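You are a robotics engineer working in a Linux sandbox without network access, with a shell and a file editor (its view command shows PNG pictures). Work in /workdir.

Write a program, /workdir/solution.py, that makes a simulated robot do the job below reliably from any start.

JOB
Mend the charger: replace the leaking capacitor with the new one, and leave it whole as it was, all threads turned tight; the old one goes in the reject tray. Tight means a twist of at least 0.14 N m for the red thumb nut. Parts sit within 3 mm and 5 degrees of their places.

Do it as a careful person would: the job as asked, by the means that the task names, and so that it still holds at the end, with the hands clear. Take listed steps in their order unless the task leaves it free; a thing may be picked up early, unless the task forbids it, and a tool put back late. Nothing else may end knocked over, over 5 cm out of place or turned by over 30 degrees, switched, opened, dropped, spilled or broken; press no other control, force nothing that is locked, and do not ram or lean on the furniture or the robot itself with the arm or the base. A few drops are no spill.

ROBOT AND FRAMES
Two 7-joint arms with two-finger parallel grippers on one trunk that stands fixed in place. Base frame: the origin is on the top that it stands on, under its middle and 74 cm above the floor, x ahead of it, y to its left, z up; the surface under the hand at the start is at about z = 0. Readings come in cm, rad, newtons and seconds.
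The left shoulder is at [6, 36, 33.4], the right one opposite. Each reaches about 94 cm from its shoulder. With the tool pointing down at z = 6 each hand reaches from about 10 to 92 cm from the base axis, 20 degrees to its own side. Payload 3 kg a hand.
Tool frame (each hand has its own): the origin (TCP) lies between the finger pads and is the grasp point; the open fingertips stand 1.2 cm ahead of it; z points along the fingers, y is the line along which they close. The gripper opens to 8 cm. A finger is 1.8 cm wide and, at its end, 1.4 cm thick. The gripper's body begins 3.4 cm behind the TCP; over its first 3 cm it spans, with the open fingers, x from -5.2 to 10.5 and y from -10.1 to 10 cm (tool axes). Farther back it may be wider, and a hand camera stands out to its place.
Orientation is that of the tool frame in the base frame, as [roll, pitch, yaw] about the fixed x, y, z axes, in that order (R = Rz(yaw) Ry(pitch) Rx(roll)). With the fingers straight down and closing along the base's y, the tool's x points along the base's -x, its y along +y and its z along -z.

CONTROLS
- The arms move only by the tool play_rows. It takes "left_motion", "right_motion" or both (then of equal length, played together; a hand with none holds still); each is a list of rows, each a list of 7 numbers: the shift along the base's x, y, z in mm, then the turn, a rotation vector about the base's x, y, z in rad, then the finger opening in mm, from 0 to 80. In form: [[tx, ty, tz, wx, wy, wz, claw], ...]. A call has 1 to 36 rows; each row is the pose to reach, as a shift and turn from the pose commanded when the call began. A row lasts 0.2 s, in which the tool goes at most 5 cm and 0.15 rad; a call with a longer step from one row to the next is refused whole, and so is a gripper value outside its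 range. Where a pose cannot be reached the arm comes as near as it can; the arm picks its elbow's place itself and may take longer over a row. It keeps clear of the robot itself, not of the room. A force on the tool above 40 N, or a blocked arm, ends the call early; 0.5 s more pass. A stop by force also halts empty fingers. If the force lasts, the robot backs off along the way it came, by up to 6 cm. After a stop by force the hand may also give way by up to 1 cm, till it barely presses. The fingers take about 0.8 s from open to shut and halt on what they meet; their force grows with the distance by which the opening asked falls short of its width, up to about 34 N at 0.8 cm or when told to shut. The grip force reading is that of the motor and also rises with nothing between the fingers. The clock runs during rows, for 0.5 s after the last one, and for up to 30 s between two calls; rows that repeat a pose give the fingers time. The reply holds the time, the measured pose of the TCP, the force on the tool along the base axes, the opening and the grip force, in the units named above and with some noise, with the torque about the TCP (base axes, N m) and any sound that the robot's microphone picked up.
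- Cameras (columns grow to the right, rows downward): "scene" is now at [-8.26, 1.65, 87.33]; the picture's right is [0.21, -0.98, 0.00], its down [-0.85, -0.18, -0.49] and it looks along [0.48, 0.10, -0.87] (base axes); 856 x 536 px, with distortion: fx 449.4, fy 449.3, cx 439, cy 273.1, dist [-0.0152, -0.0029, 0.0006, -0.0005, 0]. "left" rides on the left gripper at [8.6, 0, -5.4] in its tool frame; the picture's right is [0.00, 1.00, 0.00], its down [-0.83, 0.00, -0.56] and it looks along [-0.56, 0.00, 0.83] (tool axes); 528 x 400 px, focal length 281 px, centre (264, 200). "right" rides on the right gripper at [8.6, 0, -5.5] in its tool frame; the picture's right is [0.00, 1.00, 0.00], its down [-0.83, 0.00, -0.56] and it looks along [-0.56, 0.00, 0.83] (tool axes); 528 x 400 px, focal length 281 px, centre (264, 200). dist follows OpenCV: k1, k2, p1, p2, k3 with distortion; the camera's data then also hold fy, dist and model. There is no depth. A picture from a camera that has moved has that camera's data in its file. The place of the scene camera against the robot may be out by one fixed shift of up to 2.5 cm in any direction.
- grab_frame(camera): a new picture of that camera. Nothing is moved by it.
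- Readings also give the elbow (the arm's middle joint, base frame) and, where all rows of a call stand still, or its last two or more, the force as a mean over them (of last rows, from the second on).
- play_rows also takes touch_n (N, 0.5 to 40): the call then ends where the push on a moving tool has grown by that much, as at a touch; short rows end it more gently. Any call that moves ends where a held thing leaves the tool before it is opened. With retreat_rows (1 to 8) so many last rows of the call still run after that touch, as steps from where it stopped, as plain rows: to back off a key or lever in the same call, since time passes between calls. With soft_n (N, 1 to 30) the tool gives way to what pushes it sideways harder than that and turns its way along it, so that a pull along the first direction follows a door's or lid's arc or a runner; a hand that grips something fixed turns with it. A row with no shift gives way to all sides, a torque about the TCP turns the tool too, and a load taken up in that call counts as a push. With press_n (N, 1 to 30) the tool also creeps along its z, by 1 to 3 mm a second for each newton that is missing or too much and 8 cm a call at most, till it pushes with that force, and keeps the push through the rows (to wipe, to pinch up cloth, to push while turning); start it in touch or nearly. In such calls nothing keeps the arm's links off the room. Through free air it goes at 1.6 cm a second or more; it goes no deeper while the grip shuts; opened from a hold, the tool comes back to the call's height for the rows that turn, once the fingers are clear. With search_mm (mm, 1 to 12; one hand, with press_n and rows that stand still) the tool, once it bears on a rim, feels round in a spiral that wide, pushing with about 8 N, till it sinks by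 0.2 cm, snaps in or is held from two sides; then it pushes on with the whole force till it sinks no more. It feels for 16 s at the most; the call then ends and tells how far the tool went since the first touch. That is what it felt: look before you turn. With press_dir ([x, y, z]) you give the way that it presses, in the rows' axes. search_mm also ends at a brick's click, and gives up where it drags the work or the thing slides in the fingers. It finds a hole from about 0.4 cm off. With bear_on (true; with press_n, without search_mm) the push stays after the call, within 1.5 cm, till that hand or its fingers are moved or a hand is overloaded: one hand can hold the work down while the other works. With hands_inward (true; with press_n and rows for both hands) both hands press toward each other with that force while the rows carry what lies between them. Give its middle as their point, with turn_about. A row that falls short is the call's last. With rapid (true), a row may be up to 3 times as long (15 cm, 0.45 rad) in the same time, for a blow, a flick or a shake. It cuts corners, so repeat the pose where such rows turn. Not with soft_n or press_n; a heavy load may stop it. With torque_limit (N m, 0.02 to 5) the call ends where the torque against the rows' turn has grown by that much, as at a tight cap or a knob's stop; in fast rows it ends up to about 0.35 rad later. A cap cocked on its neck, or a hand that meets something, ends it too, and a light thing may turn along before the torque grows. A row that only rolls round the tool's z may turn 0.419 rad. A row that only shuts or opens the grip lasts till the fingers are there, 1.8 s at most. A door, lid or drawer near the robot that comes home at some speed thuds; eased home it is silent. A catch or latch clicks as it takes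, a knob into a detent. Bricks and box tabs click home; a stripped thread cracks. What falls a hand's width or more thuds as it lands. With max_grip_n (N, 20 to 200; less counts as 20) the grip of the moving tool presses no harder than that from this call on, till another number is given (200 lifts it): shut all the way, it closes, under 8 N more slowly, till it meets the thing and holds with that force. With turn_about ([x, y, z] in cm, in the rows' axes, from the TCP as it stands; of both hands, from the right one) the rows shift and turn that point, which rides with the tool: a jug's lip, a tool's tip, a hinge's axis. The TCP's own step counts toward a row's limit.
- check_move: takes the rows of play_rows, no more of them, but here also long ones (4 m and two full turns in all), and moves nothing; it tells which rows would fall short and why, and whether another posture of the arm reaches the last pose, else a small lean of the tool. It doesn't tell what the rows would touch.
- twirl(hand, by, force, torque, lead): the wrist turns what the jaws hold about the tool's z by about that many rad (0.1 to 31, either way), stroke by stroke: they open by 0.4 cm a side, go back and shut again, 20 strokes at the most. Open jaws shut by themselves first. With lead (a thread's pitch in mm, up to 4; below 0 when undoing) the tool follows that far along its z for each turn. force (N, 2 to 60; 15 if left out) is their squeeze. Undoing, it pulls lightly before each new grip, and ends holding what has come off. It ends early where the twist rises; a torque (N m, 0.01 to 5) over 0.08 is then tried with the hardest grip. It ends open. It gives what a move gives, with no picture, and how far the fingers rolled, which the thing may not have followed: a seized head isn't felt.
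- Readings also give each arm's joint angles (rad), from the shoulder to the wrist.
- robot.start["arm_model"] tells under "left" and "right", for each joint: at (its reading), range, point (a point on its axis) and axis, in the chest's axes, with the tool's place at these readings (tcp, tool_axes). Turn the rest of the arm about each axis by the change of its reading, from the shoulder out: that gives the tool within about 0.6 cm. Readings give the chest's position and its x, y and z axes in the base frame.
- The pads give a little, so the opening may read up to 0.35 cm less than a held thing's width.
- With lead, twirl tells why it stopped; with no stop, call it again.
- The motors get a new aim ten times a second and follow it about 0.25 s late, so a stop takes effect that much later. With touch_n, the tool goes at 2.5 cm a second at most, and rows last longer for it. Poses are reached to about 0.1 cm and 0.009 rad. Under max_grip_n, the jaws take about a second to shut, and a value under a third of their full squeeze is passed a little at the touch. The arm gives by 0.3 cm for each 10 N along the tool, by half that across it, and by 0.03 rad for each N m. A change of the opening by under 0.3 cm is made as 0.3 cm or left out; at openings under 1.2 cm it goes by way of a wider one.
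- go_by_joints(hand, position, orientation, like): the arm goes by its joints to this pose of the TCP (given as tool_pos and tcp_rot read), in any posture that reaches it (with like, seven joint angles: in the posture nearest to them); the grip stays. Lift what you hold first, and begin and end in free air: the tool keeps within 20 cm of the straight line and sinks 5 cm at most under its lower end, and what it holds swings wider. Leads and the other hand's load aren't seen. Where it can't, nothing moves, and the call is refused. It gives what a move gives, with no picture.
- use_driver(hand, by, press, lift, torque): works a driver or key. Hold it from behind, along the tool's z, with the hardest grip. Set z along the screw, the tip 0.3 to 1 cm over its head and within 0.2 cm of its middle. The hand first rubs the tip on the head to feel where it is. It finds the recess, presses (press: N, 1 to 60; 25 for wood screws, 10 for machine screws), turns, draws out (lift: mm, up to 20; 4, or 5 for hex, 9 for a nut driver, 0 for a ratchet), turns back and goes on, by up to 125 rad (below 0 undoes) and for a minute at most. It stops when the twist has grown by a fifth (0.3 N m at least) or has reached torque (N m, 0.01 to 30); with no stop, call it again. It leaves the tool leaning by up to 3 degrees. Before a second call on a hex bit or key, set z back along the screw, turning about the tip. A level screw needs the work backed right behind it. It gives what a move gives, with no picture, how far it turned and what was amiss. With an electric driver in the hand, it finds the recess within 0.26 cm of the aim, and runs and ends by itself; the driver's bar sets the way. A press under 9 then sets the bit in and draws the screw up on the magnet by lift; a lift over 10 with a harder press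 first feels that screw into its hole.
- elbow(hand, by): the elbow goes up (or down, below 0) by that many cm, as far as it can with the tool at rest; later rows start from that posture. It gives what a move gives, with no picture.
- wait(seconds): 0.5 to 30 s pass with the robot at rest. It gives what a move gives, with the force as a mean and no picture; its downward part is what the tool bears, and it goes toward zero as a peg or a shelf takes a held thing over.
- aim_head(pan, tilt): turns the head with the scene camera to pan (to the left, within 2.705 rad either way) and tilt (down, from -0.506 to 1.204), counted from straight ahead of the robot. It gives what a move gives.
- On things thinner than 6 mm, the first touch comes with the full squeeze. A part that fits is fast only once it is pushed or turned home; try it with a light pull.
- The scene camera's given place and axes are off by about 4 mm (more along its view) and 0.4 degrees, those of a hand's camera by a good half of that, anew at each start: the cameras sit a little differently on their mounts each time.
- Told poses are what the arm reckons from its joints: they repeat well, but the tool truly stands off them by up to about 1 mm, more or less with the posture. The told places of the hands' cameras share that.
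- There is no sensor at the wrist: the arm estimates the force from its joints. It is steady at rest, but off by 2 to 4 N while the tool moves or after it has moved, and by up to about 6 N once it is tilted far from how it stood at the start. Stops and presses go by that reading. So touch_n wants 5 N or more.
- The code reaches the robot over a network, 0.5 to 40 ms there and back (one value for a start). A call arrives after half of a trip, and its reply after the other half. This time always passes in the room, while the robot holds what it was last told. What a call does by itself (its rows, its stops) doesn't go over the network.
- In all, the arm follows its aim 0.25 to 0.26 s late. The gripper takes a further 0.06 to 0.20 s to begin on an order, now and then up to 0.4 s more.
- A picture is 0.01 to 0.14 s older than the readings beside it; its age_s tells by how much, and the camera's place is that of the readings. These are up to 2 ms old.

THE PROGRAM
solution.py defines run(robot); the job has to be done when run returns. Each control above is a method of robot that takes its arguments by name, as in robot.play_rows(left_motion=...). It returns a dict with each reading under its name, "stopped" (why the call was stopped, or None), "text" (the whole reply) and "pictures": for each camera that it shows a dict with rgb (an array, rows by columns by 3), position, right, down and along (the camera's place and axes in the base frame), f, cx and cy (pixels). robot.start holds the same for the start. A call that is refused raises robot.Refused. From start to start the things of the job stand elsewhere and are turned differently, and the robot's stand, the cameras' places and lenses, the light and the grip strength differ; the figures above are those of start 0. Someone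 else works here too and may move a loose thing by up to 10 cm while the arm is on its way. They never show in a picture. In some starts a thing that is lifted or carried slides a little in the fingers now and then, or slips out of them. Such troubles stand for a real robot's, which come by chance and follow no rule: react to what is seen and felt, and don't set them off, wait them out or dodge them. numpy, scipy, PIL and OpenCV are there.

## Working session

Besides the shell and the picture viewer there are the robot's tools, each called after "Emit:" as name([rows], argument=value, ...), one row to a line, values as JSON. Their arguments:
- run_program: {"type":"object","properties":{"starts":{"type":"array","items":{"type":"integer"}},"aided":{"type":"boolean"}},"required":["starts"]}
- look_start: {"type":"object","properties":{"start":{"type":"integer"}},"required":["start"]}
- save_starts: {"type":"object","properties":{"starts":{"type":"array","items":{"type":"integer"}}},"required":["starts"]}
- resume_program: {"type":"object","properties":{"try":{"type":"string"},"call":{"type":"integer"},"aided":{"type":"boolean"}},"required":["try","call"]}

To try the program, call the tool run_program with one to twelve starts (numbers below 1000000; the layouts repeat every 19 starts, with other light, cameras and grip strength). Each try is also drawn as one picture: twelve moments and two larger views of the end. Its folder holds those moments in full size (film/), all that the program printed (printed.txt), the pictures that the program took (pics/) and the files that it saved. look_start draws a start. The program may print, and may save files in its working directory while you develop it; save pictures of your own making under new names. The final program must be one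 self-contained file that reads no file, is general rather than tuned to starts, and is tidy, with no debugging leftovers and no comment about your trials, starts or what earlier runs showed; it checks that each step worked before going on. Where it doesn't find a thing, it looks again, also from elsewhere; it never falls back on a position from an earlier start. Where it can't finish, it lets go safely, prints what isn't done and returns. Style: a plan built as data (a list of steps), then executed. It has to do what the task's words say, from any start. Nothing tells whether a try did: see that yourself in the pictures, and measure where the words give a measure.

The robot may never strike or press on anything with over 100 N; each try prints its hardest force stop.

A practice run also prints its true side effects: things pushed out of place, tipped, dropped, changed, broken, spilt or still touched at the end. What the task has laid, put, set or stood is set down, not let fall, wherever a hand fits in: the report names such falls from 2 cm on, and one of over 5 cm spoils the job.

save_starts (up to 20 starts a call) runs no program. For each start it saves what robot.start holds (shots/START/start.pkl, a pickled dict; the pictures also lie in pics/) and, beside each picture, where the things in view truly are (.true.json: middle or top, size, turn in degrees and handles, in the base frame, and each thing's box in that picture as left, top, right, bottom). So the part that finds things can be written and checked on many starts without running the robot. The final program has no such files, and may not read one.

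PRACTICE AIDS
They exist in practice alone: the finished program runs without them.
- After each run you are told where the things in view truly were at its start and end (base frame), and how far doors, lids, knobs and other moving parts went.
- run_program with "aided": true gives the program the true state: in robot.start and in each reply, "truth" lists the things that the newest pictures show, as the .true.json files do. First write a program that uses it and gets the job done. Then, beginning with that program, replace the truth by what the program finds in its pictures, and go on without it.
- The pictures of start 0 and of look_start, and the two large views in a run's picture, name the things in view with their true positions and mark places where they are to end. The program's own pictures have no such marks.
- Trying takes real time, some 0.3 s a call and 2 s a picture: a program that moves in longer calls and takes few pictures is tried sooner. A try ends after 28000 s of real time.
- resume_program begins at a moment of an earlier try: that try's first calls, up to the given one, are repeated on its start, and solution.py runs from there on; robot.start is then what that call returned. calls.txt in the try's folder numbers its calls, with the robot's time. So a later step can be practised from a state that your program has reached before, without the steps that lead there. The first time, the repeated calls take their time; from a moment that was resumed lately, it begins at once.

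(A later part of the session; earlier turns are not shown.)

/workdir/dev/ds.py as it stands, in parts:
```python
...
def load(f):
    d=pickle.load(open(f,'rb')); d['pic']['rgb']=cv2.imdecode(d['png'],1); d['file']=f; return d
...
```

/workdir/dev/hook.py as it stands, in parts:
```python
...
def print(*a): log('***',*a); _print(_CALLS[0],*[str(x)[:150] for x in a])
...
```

Emit:
run_program(starts=[100,101,102,103,104,105,106,107,108,109,110,111])

```text
start 100: the program ran to its end; ended at 1555 s after 751 calls; force stops 0; side effects: none; picture: runs/052_start100/film.png
truly, at the start (base frame, cm): regulator board middle [22.8, 15.0, 7.9], turned -90.0 degrees; slotted guard middle [22.8, 15.0, 9.5], turned -90.0 degrees; new capacitor middle [12.5, -9.7, 1.5], turned 101.0 degrees; red thumb nut middle [22.8, 20.8, 10.9], turned -90.0 degrees; red thumb nut middle [22.8, 9.2, 10.9], turned -90.0 degrees; reject tray top [29.3, -5.5, 0.4], turned 84.0 degrees; charger leaflet middle [49.1, 6.4, 13.3], turned -81.0 degrees; reject tray middle [29.3, -5.5, 1.4], turned -96.0 degrees; charger middle [26.0, 15.0, 5.6], turned -90.0 degrees; red plug middle [26.3, -26.2, 0.7], turned -20.0 degrees; yellow plug middle [22.6, -23.4, 0.7], turned -20.0 degrees
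truly, at the end (base frame, cm): regulator board middle [22.5, 14.9, 7.9], turned -89.0 degrees; spacer sleeve middle [22.5, 20.8, 8.5], turned -86.0 degrees; slotted guard middle [22.5, 15.0, 9.4], turned -90.0 degrees; new capacitor middle [22.6, 14.9, 4.2], turned 90.0 degrees; red thumb nut middle [22.5, 20.7, 10.9], turned 93.0 degrees; red thumb nut middle [22.6, 9.1, 10.9], turned 93.0 degrees; leaking capacitor middle [29.0, -4.2, 1.9], turned -1.0 degrees; reject tray top [29.3, -5.5, 0.4], turned 84.0 degrees; wiring chart middle [54.9, -48.0, 13.3], turned -90.0 degrees; red plug middle [26.3, -26.2, 0.7], turned -20.0 degrees
While trying to put the leaking capacitor in the reject tray: the old capacitor slipped out of the fingers.
While trying to put the leaking capacitor in the reject tray: the old capacitor slipped out of the fingers.
While trying to plug in the new capacitor: the new capacitor is not where it was.
While trying to plug in the new capacitor: the new capacitor slipped out of the fingers.
The charger is mended.

start 101: the program ran to its end; ended at 1307 s after 577 calls; force stops 0; side effects: none; picture: runs/052_start101/film.png
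truly, at the start (base frame, cm): regulator board middle [27.8, 15.0, 7.9], turned -90.0 degrees; slotted guard middle [27.8, 15.0, 9.5], turned -90.0 degrees; new capacitor middle [26.6, 30.3, 1.5], turned 42.0 degrees; red thumb nut middle [27.8, 20.8, 10.9], turned -90.0 degrees; red thumb nut middle [27.8, 9.2, 10.9], turned -90.0 degrees; leaking capacitor middle [27.8, 15.0, 4.2], turned -90.0 degrees; reject tray top [33.1, -2.4, 0.4], turned 77.0 degrees; charger leaflet middle [51.6, 6.3, 13.3], turned -90.0 degrees; reject tray middle [33.1, -2.4, 1.4], turned -103.0 degrees; charger middle [31.0, 15.0, 5.6], turned -90.0 degrees
truly, at the end (base frame, cm): regulator board middle [27.5, 15.0, 7.9], turned -90.0 degrees; spacer sleeve middle [27.6, 20.8, 8.5], turned -89.0 degrees; slotted guard middle [27.6, 15.0, 9.4], turned -90.0 degrees; new capacitor middle [27.6, 14.9, 4.2], turned 90.0 degrees; red thumb nut middle [27.6, 20.7, 10.9], turned 79.0 degrees; red thumb nut middle [27.6, 9.1, 10.9], turned 4.0 degrees; leaking capacitor middle [32.7, 0.0, 1.9], turned -93.0 degrees; reject tray top [33.1, -2.4, 0.4], turned 77.0 degrees; wiring chart middle [59.9, -48.0, 13.3], turned -90.0 degrees; red plug middle [31.3, -26.2, 0.7], turned -20.0 degrees; yellow plug middle [27.6, -23.4, 0.7], turned -20.0 degrees; black plug middle [23.7, -24.2, 0.7], turned -20.0 degrees; white plug middle [20.0, -25.4, 0.7], turned -20.0 degrees
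The charger is mended.

start 102: the program ran to its end; ended at 1310 s after 549 calls; force stops 0; side effects: none; picture: runs/052_start102/film.png
truly, at the start (base frame, cm): regulator board middle [32.8, 15.0, 7.9], turned -90.0 degrees; slotted guard middle [32.8, 15.0, 9.5], turned -90.0 degrees; new capacitor middle [18.4, 9.8, 1.5], turned 77.0 degrees; red thumb nut middle [32.8, 20.8, 10.9], turned -90.0 degrees; red thumb nut middle [32.8, 9.2, 10.9], turned -90.0 degrees; leaking capacitor middle [32.8, 15.0, 4.2], turned -90.0 degrees; reject tray top [40.2, -3.4, 0.4], turned 89.0 degrees; charger leaflet middle [59.1, 11.1, 13.3], turned -85.0 degrees; reject tray middle [40.2, -3.4, 1.4], turned -91.0 degrees
truly, at the end (base frame, cm): regulator board middle [32.7, 15.1, 7.9], turned -90.0 degrees; spacer sleeve middle [32.7, 20.9, 8.5], turned -89.0 degrees; slotted guard middle [32.7, 15.1, 9.4], turned -90.0 degrees; new capacitor middle [32.7, 15.0, 4.2], turned 90.0 degrees; red thumb nut middle [32.7, 20.8, 10.9], turned 77.0 degrees; red thumb nut middle [32.7, 9.2, 10.9], turned 29.0 degrees; leaking capacitor middle [39.5, -3.1, 1.9], turned 101.0 degrees; reject tray top [40.2, -3.4, 0.4], turned 89.0 degrees; wiring chart middle [64.9, -48.0, 13.3], turned -90.0 degrees; red plug middle [36.3, -26.2, 0.7], turned -20.0 degrees; white plug middle [25.0, -25.4, 0.7], turned -20.0 degrees; black plug middle [28.7, -24.2, 0.7], turned -20.0 degrees; yellow plug middle [32.6, -23.4, 0.7], turned -20.0 degrees
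The charger is mended.

start 103: the program ran to its end; ended at 1305 s after 574 calls; force stops 0; side effects: none; picture: runs/052_start103/film.png
truly, at the start (base frame, cm): regulator board middle [27.8, 20.0, 7.9], turned -90.0 degrees; slotted guard middle [27.8, 20.0, 9.5], turned -90.0 degrees; new capacitor middle [11.7, 13.9, 1.5], turned -145.0 degrees; red thumb nut middle [27.8, 25.8, 10.9], turned -90.0 degrees; red thumb nut middle [27.8, 14.2, 10.9], turned -90.0 degrees; leaking capacitor middle [27.8, 20.0, 4.2], turned -90.0 degrees; reject tray top [32.8, 2.9, 0.4], turned 95.0 degrees; charger leaflet middle [53.2, 13.8, 13.3], turned -98.0 degrees; reject tray middle [32.8, 2.9, 1.4], turned -85.0 degrees; charger middle [31.0, 20.0, 5.6], turned -90.0 degrees
truly, at the end (base frame, cm): regulator board middle [27.7, 20.0, 7.9], turned -89.0 degrees; slotted guard middle [27.7, 20.1, 9.4], turned -90.0 degrees; new capacitor middle [27.6, 20.0, 4.2], turned 90.0 degrees; red thumb nut middle [27.7, 25.8, 10.9], turned 70.0 degrees; red thumb nut middle [27.7, 14.2, 10.9], turned 76.0 degrees; leaking capacitor middle [32.8, 3.1, 1.9], turned -82.0 degrees; reject tray top [32.8, 2.9, 0.4], turned 95.0 degrees; wiring chart middle [59.9, -43.0, 13.3], turned -90.0 degrees
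The charger is mended.

start 104: the program ran to its end; ended at 1296 s after 562 calls; force stops 0; side effects: none; picture: runs/052_start104/film.png
truly, at the start (base frame, cm): regulator board middle [32.8, 25.0, 7.9], turned -90.0 degrees; spacer sleeve middle [32.8, 30.8, 8.5], turned -90.0 degrees; slotted guard middle [32.8, 25.0, 9.5], turned -90.0 degrees; new capacitor middle [20.3, 21.4, 1.5], turned 86.0 degrees; red thumb nut middle [32.8, 30.8, 10.9], turned -90.0 degrees; red thumb nut middle [32.8, 19.2, 10.9], turned -90.0 degrees; leaking capacitor middle [32.8, 25.0, 4.2], turned -90.0 degrees; reject tray top [39.5, 6.7, 0.4], turned 72.0 degrees; charger leaflet middle [61.2, 26.4, 13.3], turned -93.0 degrees; reject tray middle [39.5, 6.7, 1.4], turned -108.0 degrees; red plug middle [36.3, -16.2, 0.7], turned -20.0 degrees
truly, at the end (base frame, cm): regulator board middle [32.8, 25.0, 7.9], turned -90.0 degrees; slotted guard middle [32.8, 25.0, 9.4], turned -90.0 degrees; new capacitor middle [32.7, 25.0, 4.2], turned 90.0 degrees; red thumb nut middle [32.7, 30.7, 10.9], turned 47.0 degrees; red thumb nut middle [32.7, 19.1, 10.9], turned 48.0 degrees; leaking capacitor middle [40.4, 7.4, 1.9], turned -6.0 degrees; reject tray top [39.5, 6.7, 0.4], turned 72.0 degrees; wiring chart middle [64.9, -38.0, 13.3], turned -90.0 degrees
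The charger is mended.

start 105: the program ran to its end; ended at 1488 s after 691 calls; force stops 1, the hardest at 40 N; side effects: none; picture: runs/052_start105/film.png
truly, at the start (base frame, cm): regulator board middle [27.8, 15.0, 7.9], turned -90.0 degrees; slotted guard middle [27.8, 15.0, 9.5], turned -90.0 degrees; new capacitor middle [17.9, 13.3, 1.5], turned 37.0 degrees; red thumb nut middle [27.8, 20.8, 10.9], turned -90.0 degrees; red thumb nut middle [27.8, 9.2, 10.9], turned -90.0 degrees; leaking capacitor middle [27.8, 15.0, 4.2], turned -90.0 degrees; reject tray top [34.0, -5.5, 0.4], turned 86.0 degrees; charger leaflet middle [54.3, 11.9, 13.3], turned -95.0 degrees; reject tray middle [34.0, -5.5, 1.4], turned -94.0 degrees; charger middle [31.0, 15.0, 5.6], turned -90.0 degrees
truly, at the end (base frame, cm): regulator board middle [28.1, 14.3, 7.9], turned -85.0 degrees; slotted guard middle [28.0, 14.3, 9.4], turned -86.0 degrees; new capacitor middle [28.1, 14.3, 4.2], turned -86.0 degrees; red thumb nut middle [27.7, 20.0, 10.9], turned 82.0 degrees; red thumb nut middle [28.6, 8.5, 10.9], turned 35.0 degrees; leaking capacitor middle [33.3, -4.8, 1.9], turned -85.0 degrees; reject tray top [34.0, -5.5, 0.4], turned 86.0 degrees; wiring chart middle [59.9, -48.0, 13.3], turned -90.0 degrees; red plug middle [31.3, -26.2, 0.7], turned -20.0 degrees; yellow plug middle [27.6, -23.4, 0.7], turned -20.0 degrees; black plug middle [23.7, -24.2, 0.7], turned -20.0 degrees; white plug middle [20.0, -25.4, 0.7], turned -20.0 degrees
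While trying to plug in the new capacitor: the new capacitor does not snap into the socket.
While trying to plug in the new capacitor: the right hand was stopped: stopped in row 19 (right hand): the force on the tool passed its limit at 40 N (the readings are from after the stop); the commanded pose is now the measured one.
While trying to plug in the new capacitor: something lies where the new capacitor was to go.
While trying to plug in the new capacitor: something lies where the new capacitor was to go.
The charger is mended.

start 106: the program ran to its end; ended at 1465 s after 653 calls; force stops 0; side effects: none; picture: runs/052_start106/film.png
truly, at the start (base frame, cm): regulator board middle [32.8, 15.0, 7.9], turned -90.0 degrees; slotted guard middle [32.8, 15.0, 9.5], turned -90.0 degrees; new capacitor middle [11.5, 0.7, 1.5], turned 174.0 degrees; red thumb nut middle [32.8, 20.8, 10.9], turned -90.0 degrees; red thumb nut middle [32.8, 9.2, 10.9], turned -90.0 degrees; leaking capacitor middle [32.8, 15.0, 4.2], turned -90.0 degrees; reject tray top [38.2, -5.0, 0.4], turned 86.0 degrees; charger leaflet middle [58.7, 7.9, 13.3], turned -91.0 degrees; reject tray middle [38.2, -5.0, 1.4], turned -94.0 degrees; charger middle [36.0, 15.0, 5.6], turned -90.0 degrees
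truly, at the end (base frame, cm): regulator board middle [32.6, 15.0, 7.9], turned -90.0 degrees; slotted guard middle [32.6, 15.0, 9.4], turned -90.0 degrees; new capacitor middle [32.6, 14.8, 4.2], turned 90.0 degrees; red thumb nut middle [32.6, 20.7, 10.9], turned 61.0 degrees; red thumb nut middle [32.6, 9.1, 10.9], turned 22.0 degrees; leaking capacitor middle [37.5, -5.5, 1.9], turned 95.0 degrees; reject tray top [38.2, -5.0, 0.4], turned 86.0 degrees; wiring chart middle [64.9, -48.0, 13.3], turned -90.0 degrees; red plug middle [36.3, -26.2, 0.7], turned -20.0 degrees; white plug middle [25.0, -25.4, 0.7], turned -20.0 degrees; black plug middle [28.7, -24.2, 0.7], turned -20.0 degrees; yellow plug middle [32.6, -23.4, 0.7], turned -20.0 degrees
While trying to plug in the new capacitor: the new capacitor slipped out of the fingers.
The charger is mended.

start 107: the program ran to its end; ended at 1298 s after 567 calls; force stops 0; side effects: none; picture: runs/052_start107/film.png
truly, at the start (base frame, cm): regulator board middle [32.8, 20.0, 7.9], turned -90.0 degrees; slotted guard middle [32.8, 20.0, 9.5], turned -90.0 degrees; new capacitor middle [23.8, 24.5, 1.5], turned -41.0 degrees; red thumb nut middle [32.8, 25.8, 10.9], turned -90.0 degrees; red thumb nut middle [32.8, 14.2, 10.9], turned -90.0 degrees; leaking capacitor middle [32.8, 20.0, 4.2], turned -90.0 degrees; reject tray top [43.1, -0.6, 0.4], turned 95.0 degrees; reject tray middle [43.1, -0.6, 1.4], turned -85.0 degrees; charger leaflet middle [61.9, 18.5, 13.3], turned -86.0 degrees; capacitor holder middle [30.6, -0.7, 0.6], turned -75.0 degrees; charger middle [36.0, 20.0, 5.6], turned -90.0 degrees; red plug middle [36.3, -21.2, 0.7], turned -20.0 degrees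; yellow plug middle [32.6, -18.4, 0.7], turned -20.0 degrees
truly, at the end (base frame, cm): regulator board middle [32.8, 20.2, 7.9], turned -90.0 degrees; slotted guard middle [32.8, 20.2, 9.4], turned -91.0 degrees; new capacitor middle [32.8, 20.1, 4.2], turned 89.0 degrees; red thumb nut middle [32.8, 25.9, 10.9], turned 76.0 degrees; red thumb nut middle [32.7, 14.3, 10.9], turned 77.0 degrees; leaking capacitor middle [42.2, 0.3, 1.9], turned -75.0 degrees; reject tray top [43.1, -0.6, 0.4], turned 95.0 degrees; wiring chart middle [64.9, -43.0, 13.3], turned -90.0 degrees
The charger is mended.

start 108: the program ran to its end; ended at 1347 s after 583 calls; force stops 0; side effects: none; picture: runs/052_start108/film.png
truly, at the start (base frame, cm): regulator board middle [27.8, 25.0, 7.9], turned -90.0 degrees; slotted guard middle [27.8, 25.0, 9.5], turned -90.0 degrees; new capacitor middle [36.6, 43.4, 1.5], turned -31.0 degrees; red thumb nut middle [27.8, 30.8, 10.9], turned -90.0 degrees; red thumb nut middle [27.8, 19.2, 10.9], turned -90.0 degrees; leaking capacitor middle [27.8, 25.0, 4.2], turned -90.0 degrees; reject tray top [32.1, 5.7, 0.4], turned 87.0 degrees; charger leaflet middle [54.2, 20.5, 13.3], turned -100.0 degrees; charger middle [31.0, 25.0, 5.6], turned -90.0 degrees; reject tray middle [32.1, 5.7, 1.4], turned -93.0 degrees
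truly, at the end (base frame, cm): regulator board middle [27.5, 25.0, 7.9], turned -90.0 degrees; slotted guard middle [27.5, 25.0, 9.4], turned -90.0 degrees; new capacitor middle [27.6, 24.9, 4.2], turned 91.0 degrees; red thumb nut middle [27.6, 30.7, 10.9], turned 81.0 degrees; red thumb nut middle [27.6, 19.1, 10.9], turned 78.0 degrees; leaking capacitor middle [31.5, 6.6, 1.9], turned 94.0 degrees; reject tray top [32.1, 5.7, 0.4], turned 87.0 degrees; wiring chart middle [59.9, -38.0, 13.3], turned -90.0 degrees
The charger is mended.

start 109: the program ran to its end; ended at 1282 s after 554 calls; force stops 0; side effects: none; picture: runs/052_start109/film.png
truly, at the start (base frame, cm): regulator board middle [32.8, 15.0, 7.9], turned -90.0 degrees; slotted guard middle [32.8, 15.0, 9.5], turned -90.0 degrees; new capacitor middle [17.6, -0.6, 1.5], turned 77.0 degrees; red thumb nut middle [32.8, 20.8, 10.9], turned -90.0 degrees; red thumb nut middle [32.8, 9.2, 10.9], turned -90.0 degrees; leaking capacitor middle [32.8, 15.0, 4.2], turned -90.0 degrees; reject tray top [39.7, -8.2, 0.4], turned 112.0 degrees; charger leaflet middle [57.8, 15.6, 13.3], turned -89.0 degrees; reject tray middle [39.7, -8.2, 1.4], turned -68.0 degrees
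truly, at the end (base frame, cm): regulator board middle [32.7, 15.1, 7.9], turned -90.0 degrees; spacer sleeve middle [32.8, 20.8, 8.5], turned -92.0 degrees; slotted guard middle [32.8, 15.1, 9.4], turned -91.0 degrees; new capacitor middle [32.7, 15.0, 4.2], turned 90.0 degrees; red thumb nut middle [32.7, 20.8, 10.9], turned 62.0 degrees; red thumb nut middle [32.7, 9.2, 10.9], turned 56.0 degrees; leaking capacitor middle [39.2, -8.7, 1.9], turned -56.0 degrees; reject tray top [39.7, -8.2, 0.4], turned 112.0 degrees; wiring chart middle [64.9, -48.0, 13.3], turned -90.0 degrees; red plug middle [36.3, -26.2, 0.7], turned -20.0 degrees; white plug middle [25.0, -25.4, 0.7], turned -20.0 degrees; black plug middle [28.7, -24.2, 0.7], turned -20.0 degrees; yellow plug middle [32.6, -23.4, 0.7], turned -20.0 degrees
The charger is mended.

start 110: the program ran to its end; ended at 1331 s after 569 calls; force stops 0; side effects: none; picture: runs/052_start110/film.png
truly, at the start (base frame, cm): regulator board middle [32.8, 15.0, 7.9], turned -90.0 degrees; slotted guard middle [32.8, 15.0, 9.5], turned -90.0 degrees; new capacitor middle [22.9, 23.0, 1.5], turned 166.0 degrees; red thumb nut middle [32.8, 20.8, 10.9], turned -90.0 degrees; red thumb nut middle [32.8, 9.2, 10.9], turned -90.0 degrees; leaking capacitor middle [32.8, 15.0, 4.2], turned -90.0 degrees; reject tray top [39.6, -2.9, 0.4], turned 90.0 degrees; reject tray middle [39.6, -2.9, 1.4], turned -90.0 degrees; charger leaflet middle [59.6, 20.4, 13.3], turned -83.0 degrees; red plug middle [36.3, -26.2, 0.7], turned -20.0 degrees; charger middle [36.0, 15.0, 5.6], turned -90.0 degrees; yellow plug middle [32.6, -23.4, 0.7], turned -20.0 degrees
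truly, at the end (base frame, cm): regulator board middle [32.7, 15.0, 7.9], turned -89.0 degrees; spacer sleeve middle [32.7, 9.0, 8.5], turned -90.0 degrees; slotted guard middle [32.7, 14.9, 9.4], turned -89.0 degrees; new capacitor middle [32.7, 14.9, 4.2], turned 91.0 degrees; red thumb nut middle [32.6, 20.7, 10.9], turned 77.0 degrees; red thumb nut middle [32.7, 9.1, 10.9], turned 52.0 degrees; leaking capacitor middle [39.0, -0.6, 1.9], turned 96.0 degrees; reject tray top [39.6, -2.8, 0.4], turned 90.0 degrees; wiring chart middle [64.9, -48.0, 13.3], turned -90.0 degrees; red plug middle [36.3, -26.2, 0.7], turned -20.0 degrees; white plug middle [25.0, -25.4, 0.7], turned -20.0 degrees; black plug middle [28.7, -24.2, 0.7], turned -20.0 degrees; yellow plug middle [32.6, -23.4, 0.7], turned -20.0 degrees
The charger is mended.

start 111: the program ran to its end; ended at 2064 s after 663 calls; force stops 0; side effects: none; picture: runs/052_start111/film.png
truly, at the start (base frame, cm): regulator board middle [22.8, 20.0, 7.9], turned -90.0 degrees; slotted guard middle [22.8, 20.0, 9.5], turned -90.0 degrees; new capacitor middle [11.3, 17.3, 1.5], turned -106.0 degrees; red thumb nut middle [22.8, 25.8, 10.9], turned -90.0 degrees; red thumb nut middle [22.8, 14.2, 10.9], turned -90.0 degrees; leaking capacitor middle [22.8, 20.0, 4.2], turned -90.0 degrees; reject tray top [27.9, -0.5, 0.4], turned 86.0 degrees; charger leaflet middle [46.4, 26.0, 13.3], turned -87.0 degrees; reject tray middle [27.9, -0.5, 1.4], turned -94.0 degrees
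truly, at the end (base frame, cm): regulator board middle [22.5, 20.1, 7.9], turned -90.0 degrees; slotted guard middle [22.5, 19.9, 9.4], turned -90.0 degrees; new capacitor middle [22.6, 20.0, 4.2], turned 90.0 degrees; red thumb nut middle [22.5, 25.8, 10.9], turned -76.0 degrees; red thumb nut middle [22.6, 14.2, 10.9], turned 88.0 degrees; leaking capacitor middle [25.6, -1.3, 1.9], turned 3.0 degrees; reject tray top [27.9, -0.5, 0.4], turned 86.0 degrees; wiring chart middle [54.9, -43.0, 13.3], turned -90.0 degrees
While trying to turn the second thumb nut tight: the right hand cannot reach [23. 26. 12.].
The charger is mended.
```

```bash
cd /workdir && cp solution.py /tmp/good_052.py && cp -r src /tmp/src_052
ls runs/052_start105/pics | tail -70 | tr '\n' ' ' | cut -c1-600; echo; sed -n '315,400p' runs/052_start105/calls.txt | awk '{printf "%s:%s:%s ", $1,$2,substr($4,1,4)}'; echo; cat runs/052_start105/pics/$(ls runs/052_start105/pics | grep json | tail -1) | cut -c1-400
cat > dev/drift.py <<'EOF'
import pickle,glob,sys
for r in sorted(sum((glob.glob('/workdir/runs/'+a+'*') for a in sys.argv[1:]),[])):
    out=[];last=None
    for f in sorted(glob.glob(r+'/v*.pkl')):
        d=pickle.load(open(f,'rb')); t=[t for t in d['truth'] or [] if t['name']=='charger' and 'centre' in t]
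        if not t: continue
        c=(*t[0]['centre'][:2],t[0]['yaw'])
        if last and c!=last: out.append('%d:%+.1f,%+.1f,%+d'%(d['step'],c[0]-last[0],c[1]-last[1],c[2]-last[2]))
        last=c
    print(r[-2:],' '.join(out))
EOF
python3 dev/drift.py 046 047
```

```text
422_right.json 422_right.png 426_right.json 426_right.png 430_right.json 430_right.png 434_right.json 434_right.png 438_right.json 438_right.png 442_right.json 442_right.png 446_right.json 446_right.png 459_left.json 459_left.png 470_left.json 470_left.png 479_left.json 479_left.png 490_right.json 490_right.png 502_right.json 502_right.png 506_right.json 506_right.png 511_right.json 511_right.png 519_right.json 519_right.png 530_right.json 530_right.png 534_right.json 534_right.png 539_right.json 539_right.png 546_right.json 546_right.png 557_right.json 557_right.png 561_right.json 561_right.p

315:708.2:go_b 316:710.7:go_b 317:710.7:chec 318:712.0:play 319:712.1:chec 320:718.2:play 321:718.3:grab 322:720.6:play 323:721.5:play 324:722.6:play 325:724.2:play 326:726.4:play 327:727.9:elbo 328:727.9:chec 329:732.6:play 330:732.7:grab 331:734.6:play 332:739.8:play 333:741.6:play 334:742.5:play 335:744.0:play 336:745.2:play 337:746.3:play 338:746.4:grab 339:748.9:play 340:750.4:elbo 341:750.4:chec 342:755.0:play 343:755.7:go_b 344:758.2:go_b 345:760.7:go_b 346:762.2:play 347:762.3:chec 348:764.8:play 349:764.9:grab 350:769.9:play 351:770.9:play 352:771.8:play 353:773.5:play 354:780.0:play 355:787.2:play 356:788.7:play 357:790.1:play 358:790.9:chec 359:791.0:chec 360:795.2:play 361:796.7:play 362:797.9:play 363:798.8:chec 364:798.8:chec 365:801.0:play 366:803.8:play 367:805.3:play 368:806.9:play 369:807.7:chec 370:807.8:chec 371:809.9:play 372:811.0:play 373:812.5:play 374:813.6:play 375:814.6:chec 376:814.6:chec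 377:817.0:play 378:818.6:play 379:822.1:play 380:823.3:play 381:824.6:play 382:824.7:grab 383:825.1:chec 384:825.1:chec 385:830.7:play 386:830.7:grab 387:831.1:chec 388:831.2:chec 389:833.5:play 390:833.5:grab 391:834.0:chec 392:834.0:chec 393:835.5:play 394:835.6:grab 395:836.5:chec 396:836.6:chec 397:838.1:play 398:838.1:grab 399:838.2:chec 400:838.2:chec 
{"position": [29.27, -0.17, 20.18], "right": [-0.996, -0.0888, -0.001], "down": [-0.074, 0.8252, 0.5598], "along": [-0.0488, 0.5577, -0.8286], "f": 281.2, "cx": 264.0, "cy": 200.0, "age_s": 0.039}
42 5:-0.1,+0.0,+0
44 4:-0.1,-0.1,+0 18:+0.0,+0.1,+0
60 18:-0.1,+0.0,+0
61 
66 
67 
68 4:-0.1,+0.0,+0 18:-0.1,+0.0,+0
69 5:-0.1,+0.0,+0 18:+0.0,+0.0,+1
71 
72 4:+0.0,-0.1,+0 5:+0.0,+0.1,+0
73 
74 18:-0.1,+0.0,+0
75 18:-0.1,+0.0,+0
76 5:-0.1,+0.0,+0
77 17:-0.1,+0.0,+0
78 5:-0.1,+0.0,+0
79 5:-0.1,+0.0,+0
80 5:-0.1,+0.0,+0 18:+0.0,+0.0,+1
81 5:-0.1,+0.0,+0
82 4:+0.0,-0.1,+0 5:-0.1,+0.1,+0 7:+0.0,-0.1,+0
83 
84 
85 5:-0.1,+0.0,+0
86 
```

```bash
cd /workdir && cmp solution.py /tmp/good_052.py && wc solution.py src/*.py && ls runs | tail -15 && cat runs/052_start105/printed.txt && echo ---- && cat runs/052_start111/printed.txt
```

```text
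  1770   9833  82856 solution.py
   102    324   2396 src/a_head.py
   260   1381  12264 src/b_arm.py
   217   1214  10387 src/c_view.py
   232   1328   9819 src/d_parts.py
   229   1364  11444 src/e_find.py
   101    659   4732 src/e_grasp.py
   577   3320  29529 src/f_work.py
    52    243   2285 src/g_plan.py
  3540  19666 165712 total
049_start83
050_start81
051_start76
052_start100
052_start101
052_start102
052_start103
052_start104
052_start105
052_start106
052_start107
052_start108
052_start109
052_start110
052_start111
While trying to plug in the new capacitor: the new capacitor does not snap into the socket.
While trying to plug in the new capacitor: the right hand was stopped: stopped in row 19 (right hand): the force on the tool passed its limit at 40 N (the readings are from after the stop); the commanded pose is now the measured one.
While trying to plug in the new capacitor: something lies where the new capacitor was to go.
While trying to plug in the new capacitor: something lies where the new capacitor was to go.
The charger is mended.
----
While trying to turn the second thumb nut tight: the right hand cannot reach [23. 26. 12.].
The charger is mended.
```

```bash
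cd /workdir && cat src/a_head.py src/b_arm.py
```

```text
"""Mend the charger: swap the leaking capacitor for the new one and close it up again.

The right hand does the work. The left hand takes the new capacitor off the bench and passes
it over end first, so that the right hand holds it upright. Everything is found with the hand
cameras, by fitting the outlines of the parts to the pictures.

Lengths are in cm and angles in rad. A pose is a 4 x 4 matrix in the base frame.
"""
import copy
import heapq
import itertools
import math
from collections import namedtuple
from dataclasses import dataclass

import cv2
import numpy as np
from scipy.ndimage import map_coordinates
from scipy.optimize import least_squares
from scipy.spatial.transform import Rotation


class Trouble(Exception):
    """Something did not work; the step may be tried again."""


class Astray(Trouble):
    """A thing is out of sight or out of reach."""


# ---------------------------------------------------------------- poses

deg = math.radians
UPRIGHT = np.eye(4)
FLIP = np.diag([-1.0, 1.0, -1.0, 1.0])


def shift(x=0.0, y=0.0, z=0.0):
    pose = np.eye(4)
    pose[:3, 3] = x, y, z
    return pose


def turn(x=0.0, y=0.0, z=0.0):
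    """The turn by a rotation vector."""
    pose = np.eye(4)
    pose[:3, :3] = Rotation.from_rotvec([x, y, z]).as_matrix()
    return pose


def nudge(step):
    """The pose of a shift (first three numbers) and a turn (last three)."""
    return shift(*step[:3]) @ turn(*step[3:])


def inverse(pose):
    return np.linalg.inv(pose)


def place_of(pose):
    return pose[:3, 3].copy()


def turn_of(pose):
    return Rotation.from_matrix(pose[:3, :3]).as_rotvec()


def yaw_of(pose):
    return math.atan2(pose[1, 0], pose[0, 0])


def tilt_of(pose):
    return math.acos(np.clip(pose[2, 2], -1, 1))


def carry(pose, points):
    return np.asarray(points, float) @ pose[:3, :3].T + pose[:3, 3]


def level(x, y, z, yaw):
    return shift(x, y, z) @ turn(z=yaw)


def at_height(pose, z):
    return shift(z=z - pose[2, 3]) @ pose


def raised(pose, by):
    return shift(z=by) @ pose


def apart(a, b):
    """Distance and angle between two poses."""
    return np.linalg.norm(a[:3, 3] - b[:3, 3]), np.linalg.norm(turn_of(a @ inverse(b)))


def unit(vector):
    return vector / np.maximum(np.linalg.norm(vector, axis=-1, keepdims=True), 1e-9)


def wrap(angle, period=2 * math.pi):
    return (angle + period / 2) % period - period / 2


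# ---------------------------------------------------------------- arms

TRAVEL = 18.0       # height of the tool at which whatever it carries clears the charger
RESTING = 29.0      # height of the tool at rest
NEAREST = 28.5      # how near to its own shoulder a hand works well
FARTHEST = 68.0     # and how far from it
ROLL = 2.15         # how far its last joint may stand from the middle
SQUEEZE = 0.9       # how far under a part's width the fingers are sent to hold it
PLAY = 1.5          # how much wider than a part they stand on the way to it
HUB = (26.0, 2.0)   # a place over which either hand has room to turn and to rise


class Station:
    """The robot and its newest readings."""

    def __init__(self, robot):
        self.robot, self.readings = robot, robot.start

    def call(self, control, **arguments):
        try:
            reply = getattr(self.robot, control)(**arguments)
        except self.robot.Refused as refusal:
            raise Trouble(f"{control} was refused: {refusal}") from refusal
        self.readings = {**self.readings, **reply}
        return reply


class Arm:
    """One arm with its gripper and its camera."""

    def __init__(self, station, side, travel, berth, front, way_out, stretch):
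        model = station.readings["arm_model"][side]
        self.station, self.side = station, side
        self.travel = travel        # the height at which it crosses the bench
        self.berth = berth          # how far its hand keeps from the other arm's shoulder
        self.front = front          # a bearing along which it has room to stretch
        self.way_out = way_out      # the bearings by which it swings to its place of rest
        self.shoulder = np.add(model["point"][0], station.readings["chest position"])
        self.outward = math.copysign(1.0, self.shoulder[1])
        self.rest = self.tucked(way_out[-1], RESTING) @ shift(-stretch)
        self.roll_middle = np.mean(model["range"][6])
        self.opening = min(8.0, self.gap)
        self.mount = np.zeros(6)    # how the camera truly sits against its told place
        self.white = None           # the mat's colour as this camera sees it
        self.load = None            # the part in the fingers

    def read(self, name):
        return np.array(self.station.readings[f"{self.side}_{name}"], float)

    @property
    def pose(self):
        pose = shift(*self.read("tool_pos"))
        pose[:3, :3] = Rotation.from_euler("xyz", self.read("tcp_rot")).as_matrix()
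        return pose

    @property
    def gap(self):
        return float(self.read("finger_gap"))

    def look(self):
        picture = self.station.call("grab_frame", camera=self.side)["pictures"][self.side]
        if self.white is None:
            self.white = mat_colour(picture["rgb"])
        return View(picture, self)

    def reach_to(self, pose):
        """The level line from the shoulder to the wrist of a tool pose."""
        return (carry(pose, [0, 0, -21]) - self.shoulder)[:2]

    def bearing(self, pose):
        return math.atan2(*self.reach_to(pose)[::-1])

    def roll_at(self, pose):
        """The last joint's angle from its middle, with the tool pointing down at this pose."""
        return wrap(self.bearing(pose) - yaw_of(pose @ FLIP) + self.outward * self.roll_middle)

    def rolled(self, pose, roll):
        """A downward pose, turned so that the last joint stands this far from its middle."""
        return pose @ turn(z=roll - self.roll_at(pose))

    def strain(self, pose):
        """How far a downward pose lies outside the range in which the arm moves freely."""
        own = np.linalg.norm(self.reach_to(pose))
        other = math.dist(pose[:2, 3], self.shoulder[:2] * [1, -1])
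        roll = abs(self.roll_at(pose))
        return np.maximum([NEAREST - own, own - FARTHEST, self.berth - other, 10 * (roll - ROLL)], 0).sum()

    def tucked(self, bearing, height):
        """The pose near the shoulder in which the arm points along a bearing."""
        return level(*self.shoulder[:2], height, bearing) @ shift(NEAREST + 7) @ FLIP

    def path(self, goals, stride):
        """Poses for rows through the goals, rolling the way that the wrist has room."""
        start, poses = self.pose, []
        roll = -self.outward * (self.read("joint angles")[6] - self.roll_middle)
        for goal in goals:
            axis = np.cross(start[:3, 2], goal[:3, 2])
            lean = math.atan2(np.linalg.norm(axis), start[:3, 2] @ goal[:3, 2])
            leaning = unit(axis) * lean
            twist = yaw_of(inverse(turn(*leaning) @ start) @ goal)
            roll += self.bearing(goal) - self.bearing(start)
            twist = wrap(roll + twist) - roll
            roll += twist
            way = place_of(goal) - place_of(start)
            count = math.ceil(max(np.linalg.norm(way) / stride, (lean + abs(twist)) / 0.14, 1))
            for part in np.r_[np.arange(1, count + 1) / count, 1.0]:
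                pose = turn(*(leaning * part)) @ start @ turn(z=twist * part)
                pose[:3, 3] = place_of(start) + way * part
                poses.append(pose)
            start = goal
        return poses

    def rows(self, origin, poses):
        """The rows that lead through the poses; their turns count on past half a circle."""
        rows, last = [], np.zeros(3)
        for pose in poses:
            turned = turn_of(pose @ inverse(origin))
            last = min((turned, turned - 2 * math.pi * unit(turned)), key=lambda way: np.linalg.norm(way - last))
            rows.append([float(v) for v in (*10 * (place_of(pose) - place_of(origin)), *last, 10 * self.opening)])
        return rows

    def play(self, rows, **options):
        reply = self.station.call("play_rows", **{f"{self.side}_motion": rows}, **options)
        if self.has_lost_load():
            raise Trouble(f"the {self.load.name} slipped out of the fingers")
        return reply

    def stand(self, **options):
        """Play rows that stand still."""
        return self.play(self.rows(UPRIGHT, [UPRIGHT] * 2), **options)

    def has_lost_load(self):
        return self.load is not None and self.gap < self.opening + 0.35

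    def move(self, *goals, stride=3.5, touch=None):
        """Go through the goals in straight lines. With touch, do so in one call and tell if something was met."""
        origin, options = self.pose, {}
        if touch:
            stride, options = max(stride, apart(origin, goals[-1])[0] / 34), {"touch_n": touch}
        poses = self.path(goals, stride)
        for first in range(0, len(poses), 36):
            batch = poses[first:first + 36]
            reply = self.play(self.rows(origin, batch), **options)
            if reply["stopped"] and touch:
                return True
            if reply["stopped"]:
                raise Trouble(f"the {self.side} hand was stopped: {reply['stopped']}")
            distance, angle = apart(self.pose, batch[-1])
            if "out of reach" in reply["text"] and (distance > 0.5 or angle > 0.05):
                raise Trouble(f"the {self.side} hand cannot reach {place_of(batch[-1]).round()}")
            origin = batch[-1]
        return False

    def route(self, start, goal, height=None):
        """The way up, across and down to a goal, bending round the arm's own shoulder."""
        height = height or max(self.travel, goal[2, 3])
        ends = [[at_height(pose, height)] if pose[2, 3] < height - 0.5 else [] for pose in (start, goal)]
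        line = np.linspace(place_of(start), place_of(goal), 30)[:, :2] - self.shoulder[:2]
        x, y = line[np.linalg.norm(line, axis=1).argmin()]
        bends = []
        if math.hypot(x, y) < min(NEAREST, *np.linalg.norm(line[[0, -1]], axis=1)) - 1:
            first, last = self.bearing(start), self.bearing(goal)
            bearings = np.linspace(first, last, 2 + math.ceil(abs(last - first) / deg(45)))
            bends = [self.tucked(bearing, height) for bearing in bearings[1:-1]]
        return (*ends[0], *bends, *ends[1], goal)

    def open_route(self, goal):
        """A route that the arm can follow to a goal, if need be by way of the hub; None if there is none."""
        start = self.pose
        low, high = np.clip(start[2, 3], TRAVEL, self.travel), max(self.travel, goal[2, 3])
        inward, outward = (shift(*HUB - pose[:2, 3]) @ at_height(pose, z) for pose, z in ((start, low), (goal, high)))
        by_hub = (*self.route(start, inward, low), outward, *self.route(outward, goal))
        for route in (self.route(start, goal), by_hub):
            poses = self.path(route, 3.5)
            picked = np.linspace(0, len(poses) - 1, min(len(poses), 36)).round().astype(int)
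            rows = self.rows(start, [poses[i] for i in picked])
            if "fall short" not in self.station.call("check_move", **{f"{self.side}_motion": rows})["text"]:
                return route
        return None

    def can_reach(self, goal):
        return self.open_route(goal) is not None

    def fly(self, goal):
        """Go to a goal over the top of everything, with the elbow up."""
        along, elbow = unit(self.reach_to(self.pose)), self.read("elbow") - self.shoulder
        if abs(along[0] * elbow[1] - along[1] * elbow[0]) > 8:
            self.station.call("elbow", hand=self.side, by=30)
        self.move(*self.open_route(goal) or self.route(self.pose, goal))

    def go_by_joints(self, pose, bearing, bends):
        """Go to a pose in the arm's plain posture, with its shoulder, elbow and wrist bent about so."""
        shoulder, elbow, wrist = bends
        self.station.call("go_by_joints", hand=self.side, position=place_of(pose).tolist(),
                          orientation=Rotation.from_matrix(pose[:3, :3]).as_euler("xyz").tolist(),
                          like=[-self.outward * bearing, shoulder, 0, elbow, 0, wrist, 0])

    def swing(self, bearings):
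        """Turn about the shoulder from bearing to bearing."""
        for bearing in bearings:
            self.go_by_joints(self.tucked(bearing, RESTING), bearing, (-0.6, 2.7, 1.0))

    def untwist(self):
        """Roll the upper arm back if it has rolled over; it has room for that while it stands upright."""
        if abs(self.read("joint angles")[2]) > 1.5:
            pose = level(*self.shoulder[:2], 37, self.front) @ shift(52) @ FLIP
            self.fly(pose)
            self.go_by_joints(pose, self.front, (-0.15, 2.1, 1.15))

    def is_resting(self):
        return apart(self.pose, self.rest)[0] < 2

    def retire(self):
        """Go to the place of rest, with the hand and the elbow out of the other arm's way."""
        if not self.is_resting():
            self.untwist()
            self.fly(self.tucked(self.way_out[0], RESTING))
            self.swing(self.way_out)
            self.move(self.rest)

    def wake(self):
        """Get ready to move over the bench."""
        if self.is_resting():
            self.move(self.tucked(self.way_out[-1], RESTING))
            self.swing(self.way_out[-2::-1])
        self.untwist()

    def settle(self, goal):
        """Go to a goal nearby and take up what the joints' friction leaves of the move."""
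        for _ in range(3):
            self.move(goal, stride=1.5)
            distance, angle = apart(self.pose, goal)
            if distance < 0.07 and angle < 0.008:
                return

    def grip(self, opening):
        """Set the opening and tell the gap that results."""
        self.opening = opening
        self.stand()
        return self.gap

    def twirl(self, by, **options):
        reply = self.station.call("twirl", hand=self.side, by=by, **options)
        self.opening = self.gap - (SQUEEZE if "still held" in reply["text"] else 0.0)
        return reply

    def wring(self):
        """Turn on with the hardest grip, so far that the fingers slip; tell the twist that this took."""
        def twists(*steps):
            for step in steps:
                self.move(self.pose @ turn(z=step))
                yield self.read("torque")[2]

        opening, idle = self.opening, np.mean([*twists(*[-0.12] * 6, 0.04, 0.04)])
        self.grip(0.0)
        loaded = np.convolve([*twists(*[0.08] * 16)], np.ones(3) / 3, "valid").max()
        self.grip(opening)
        return loaded - idle
```

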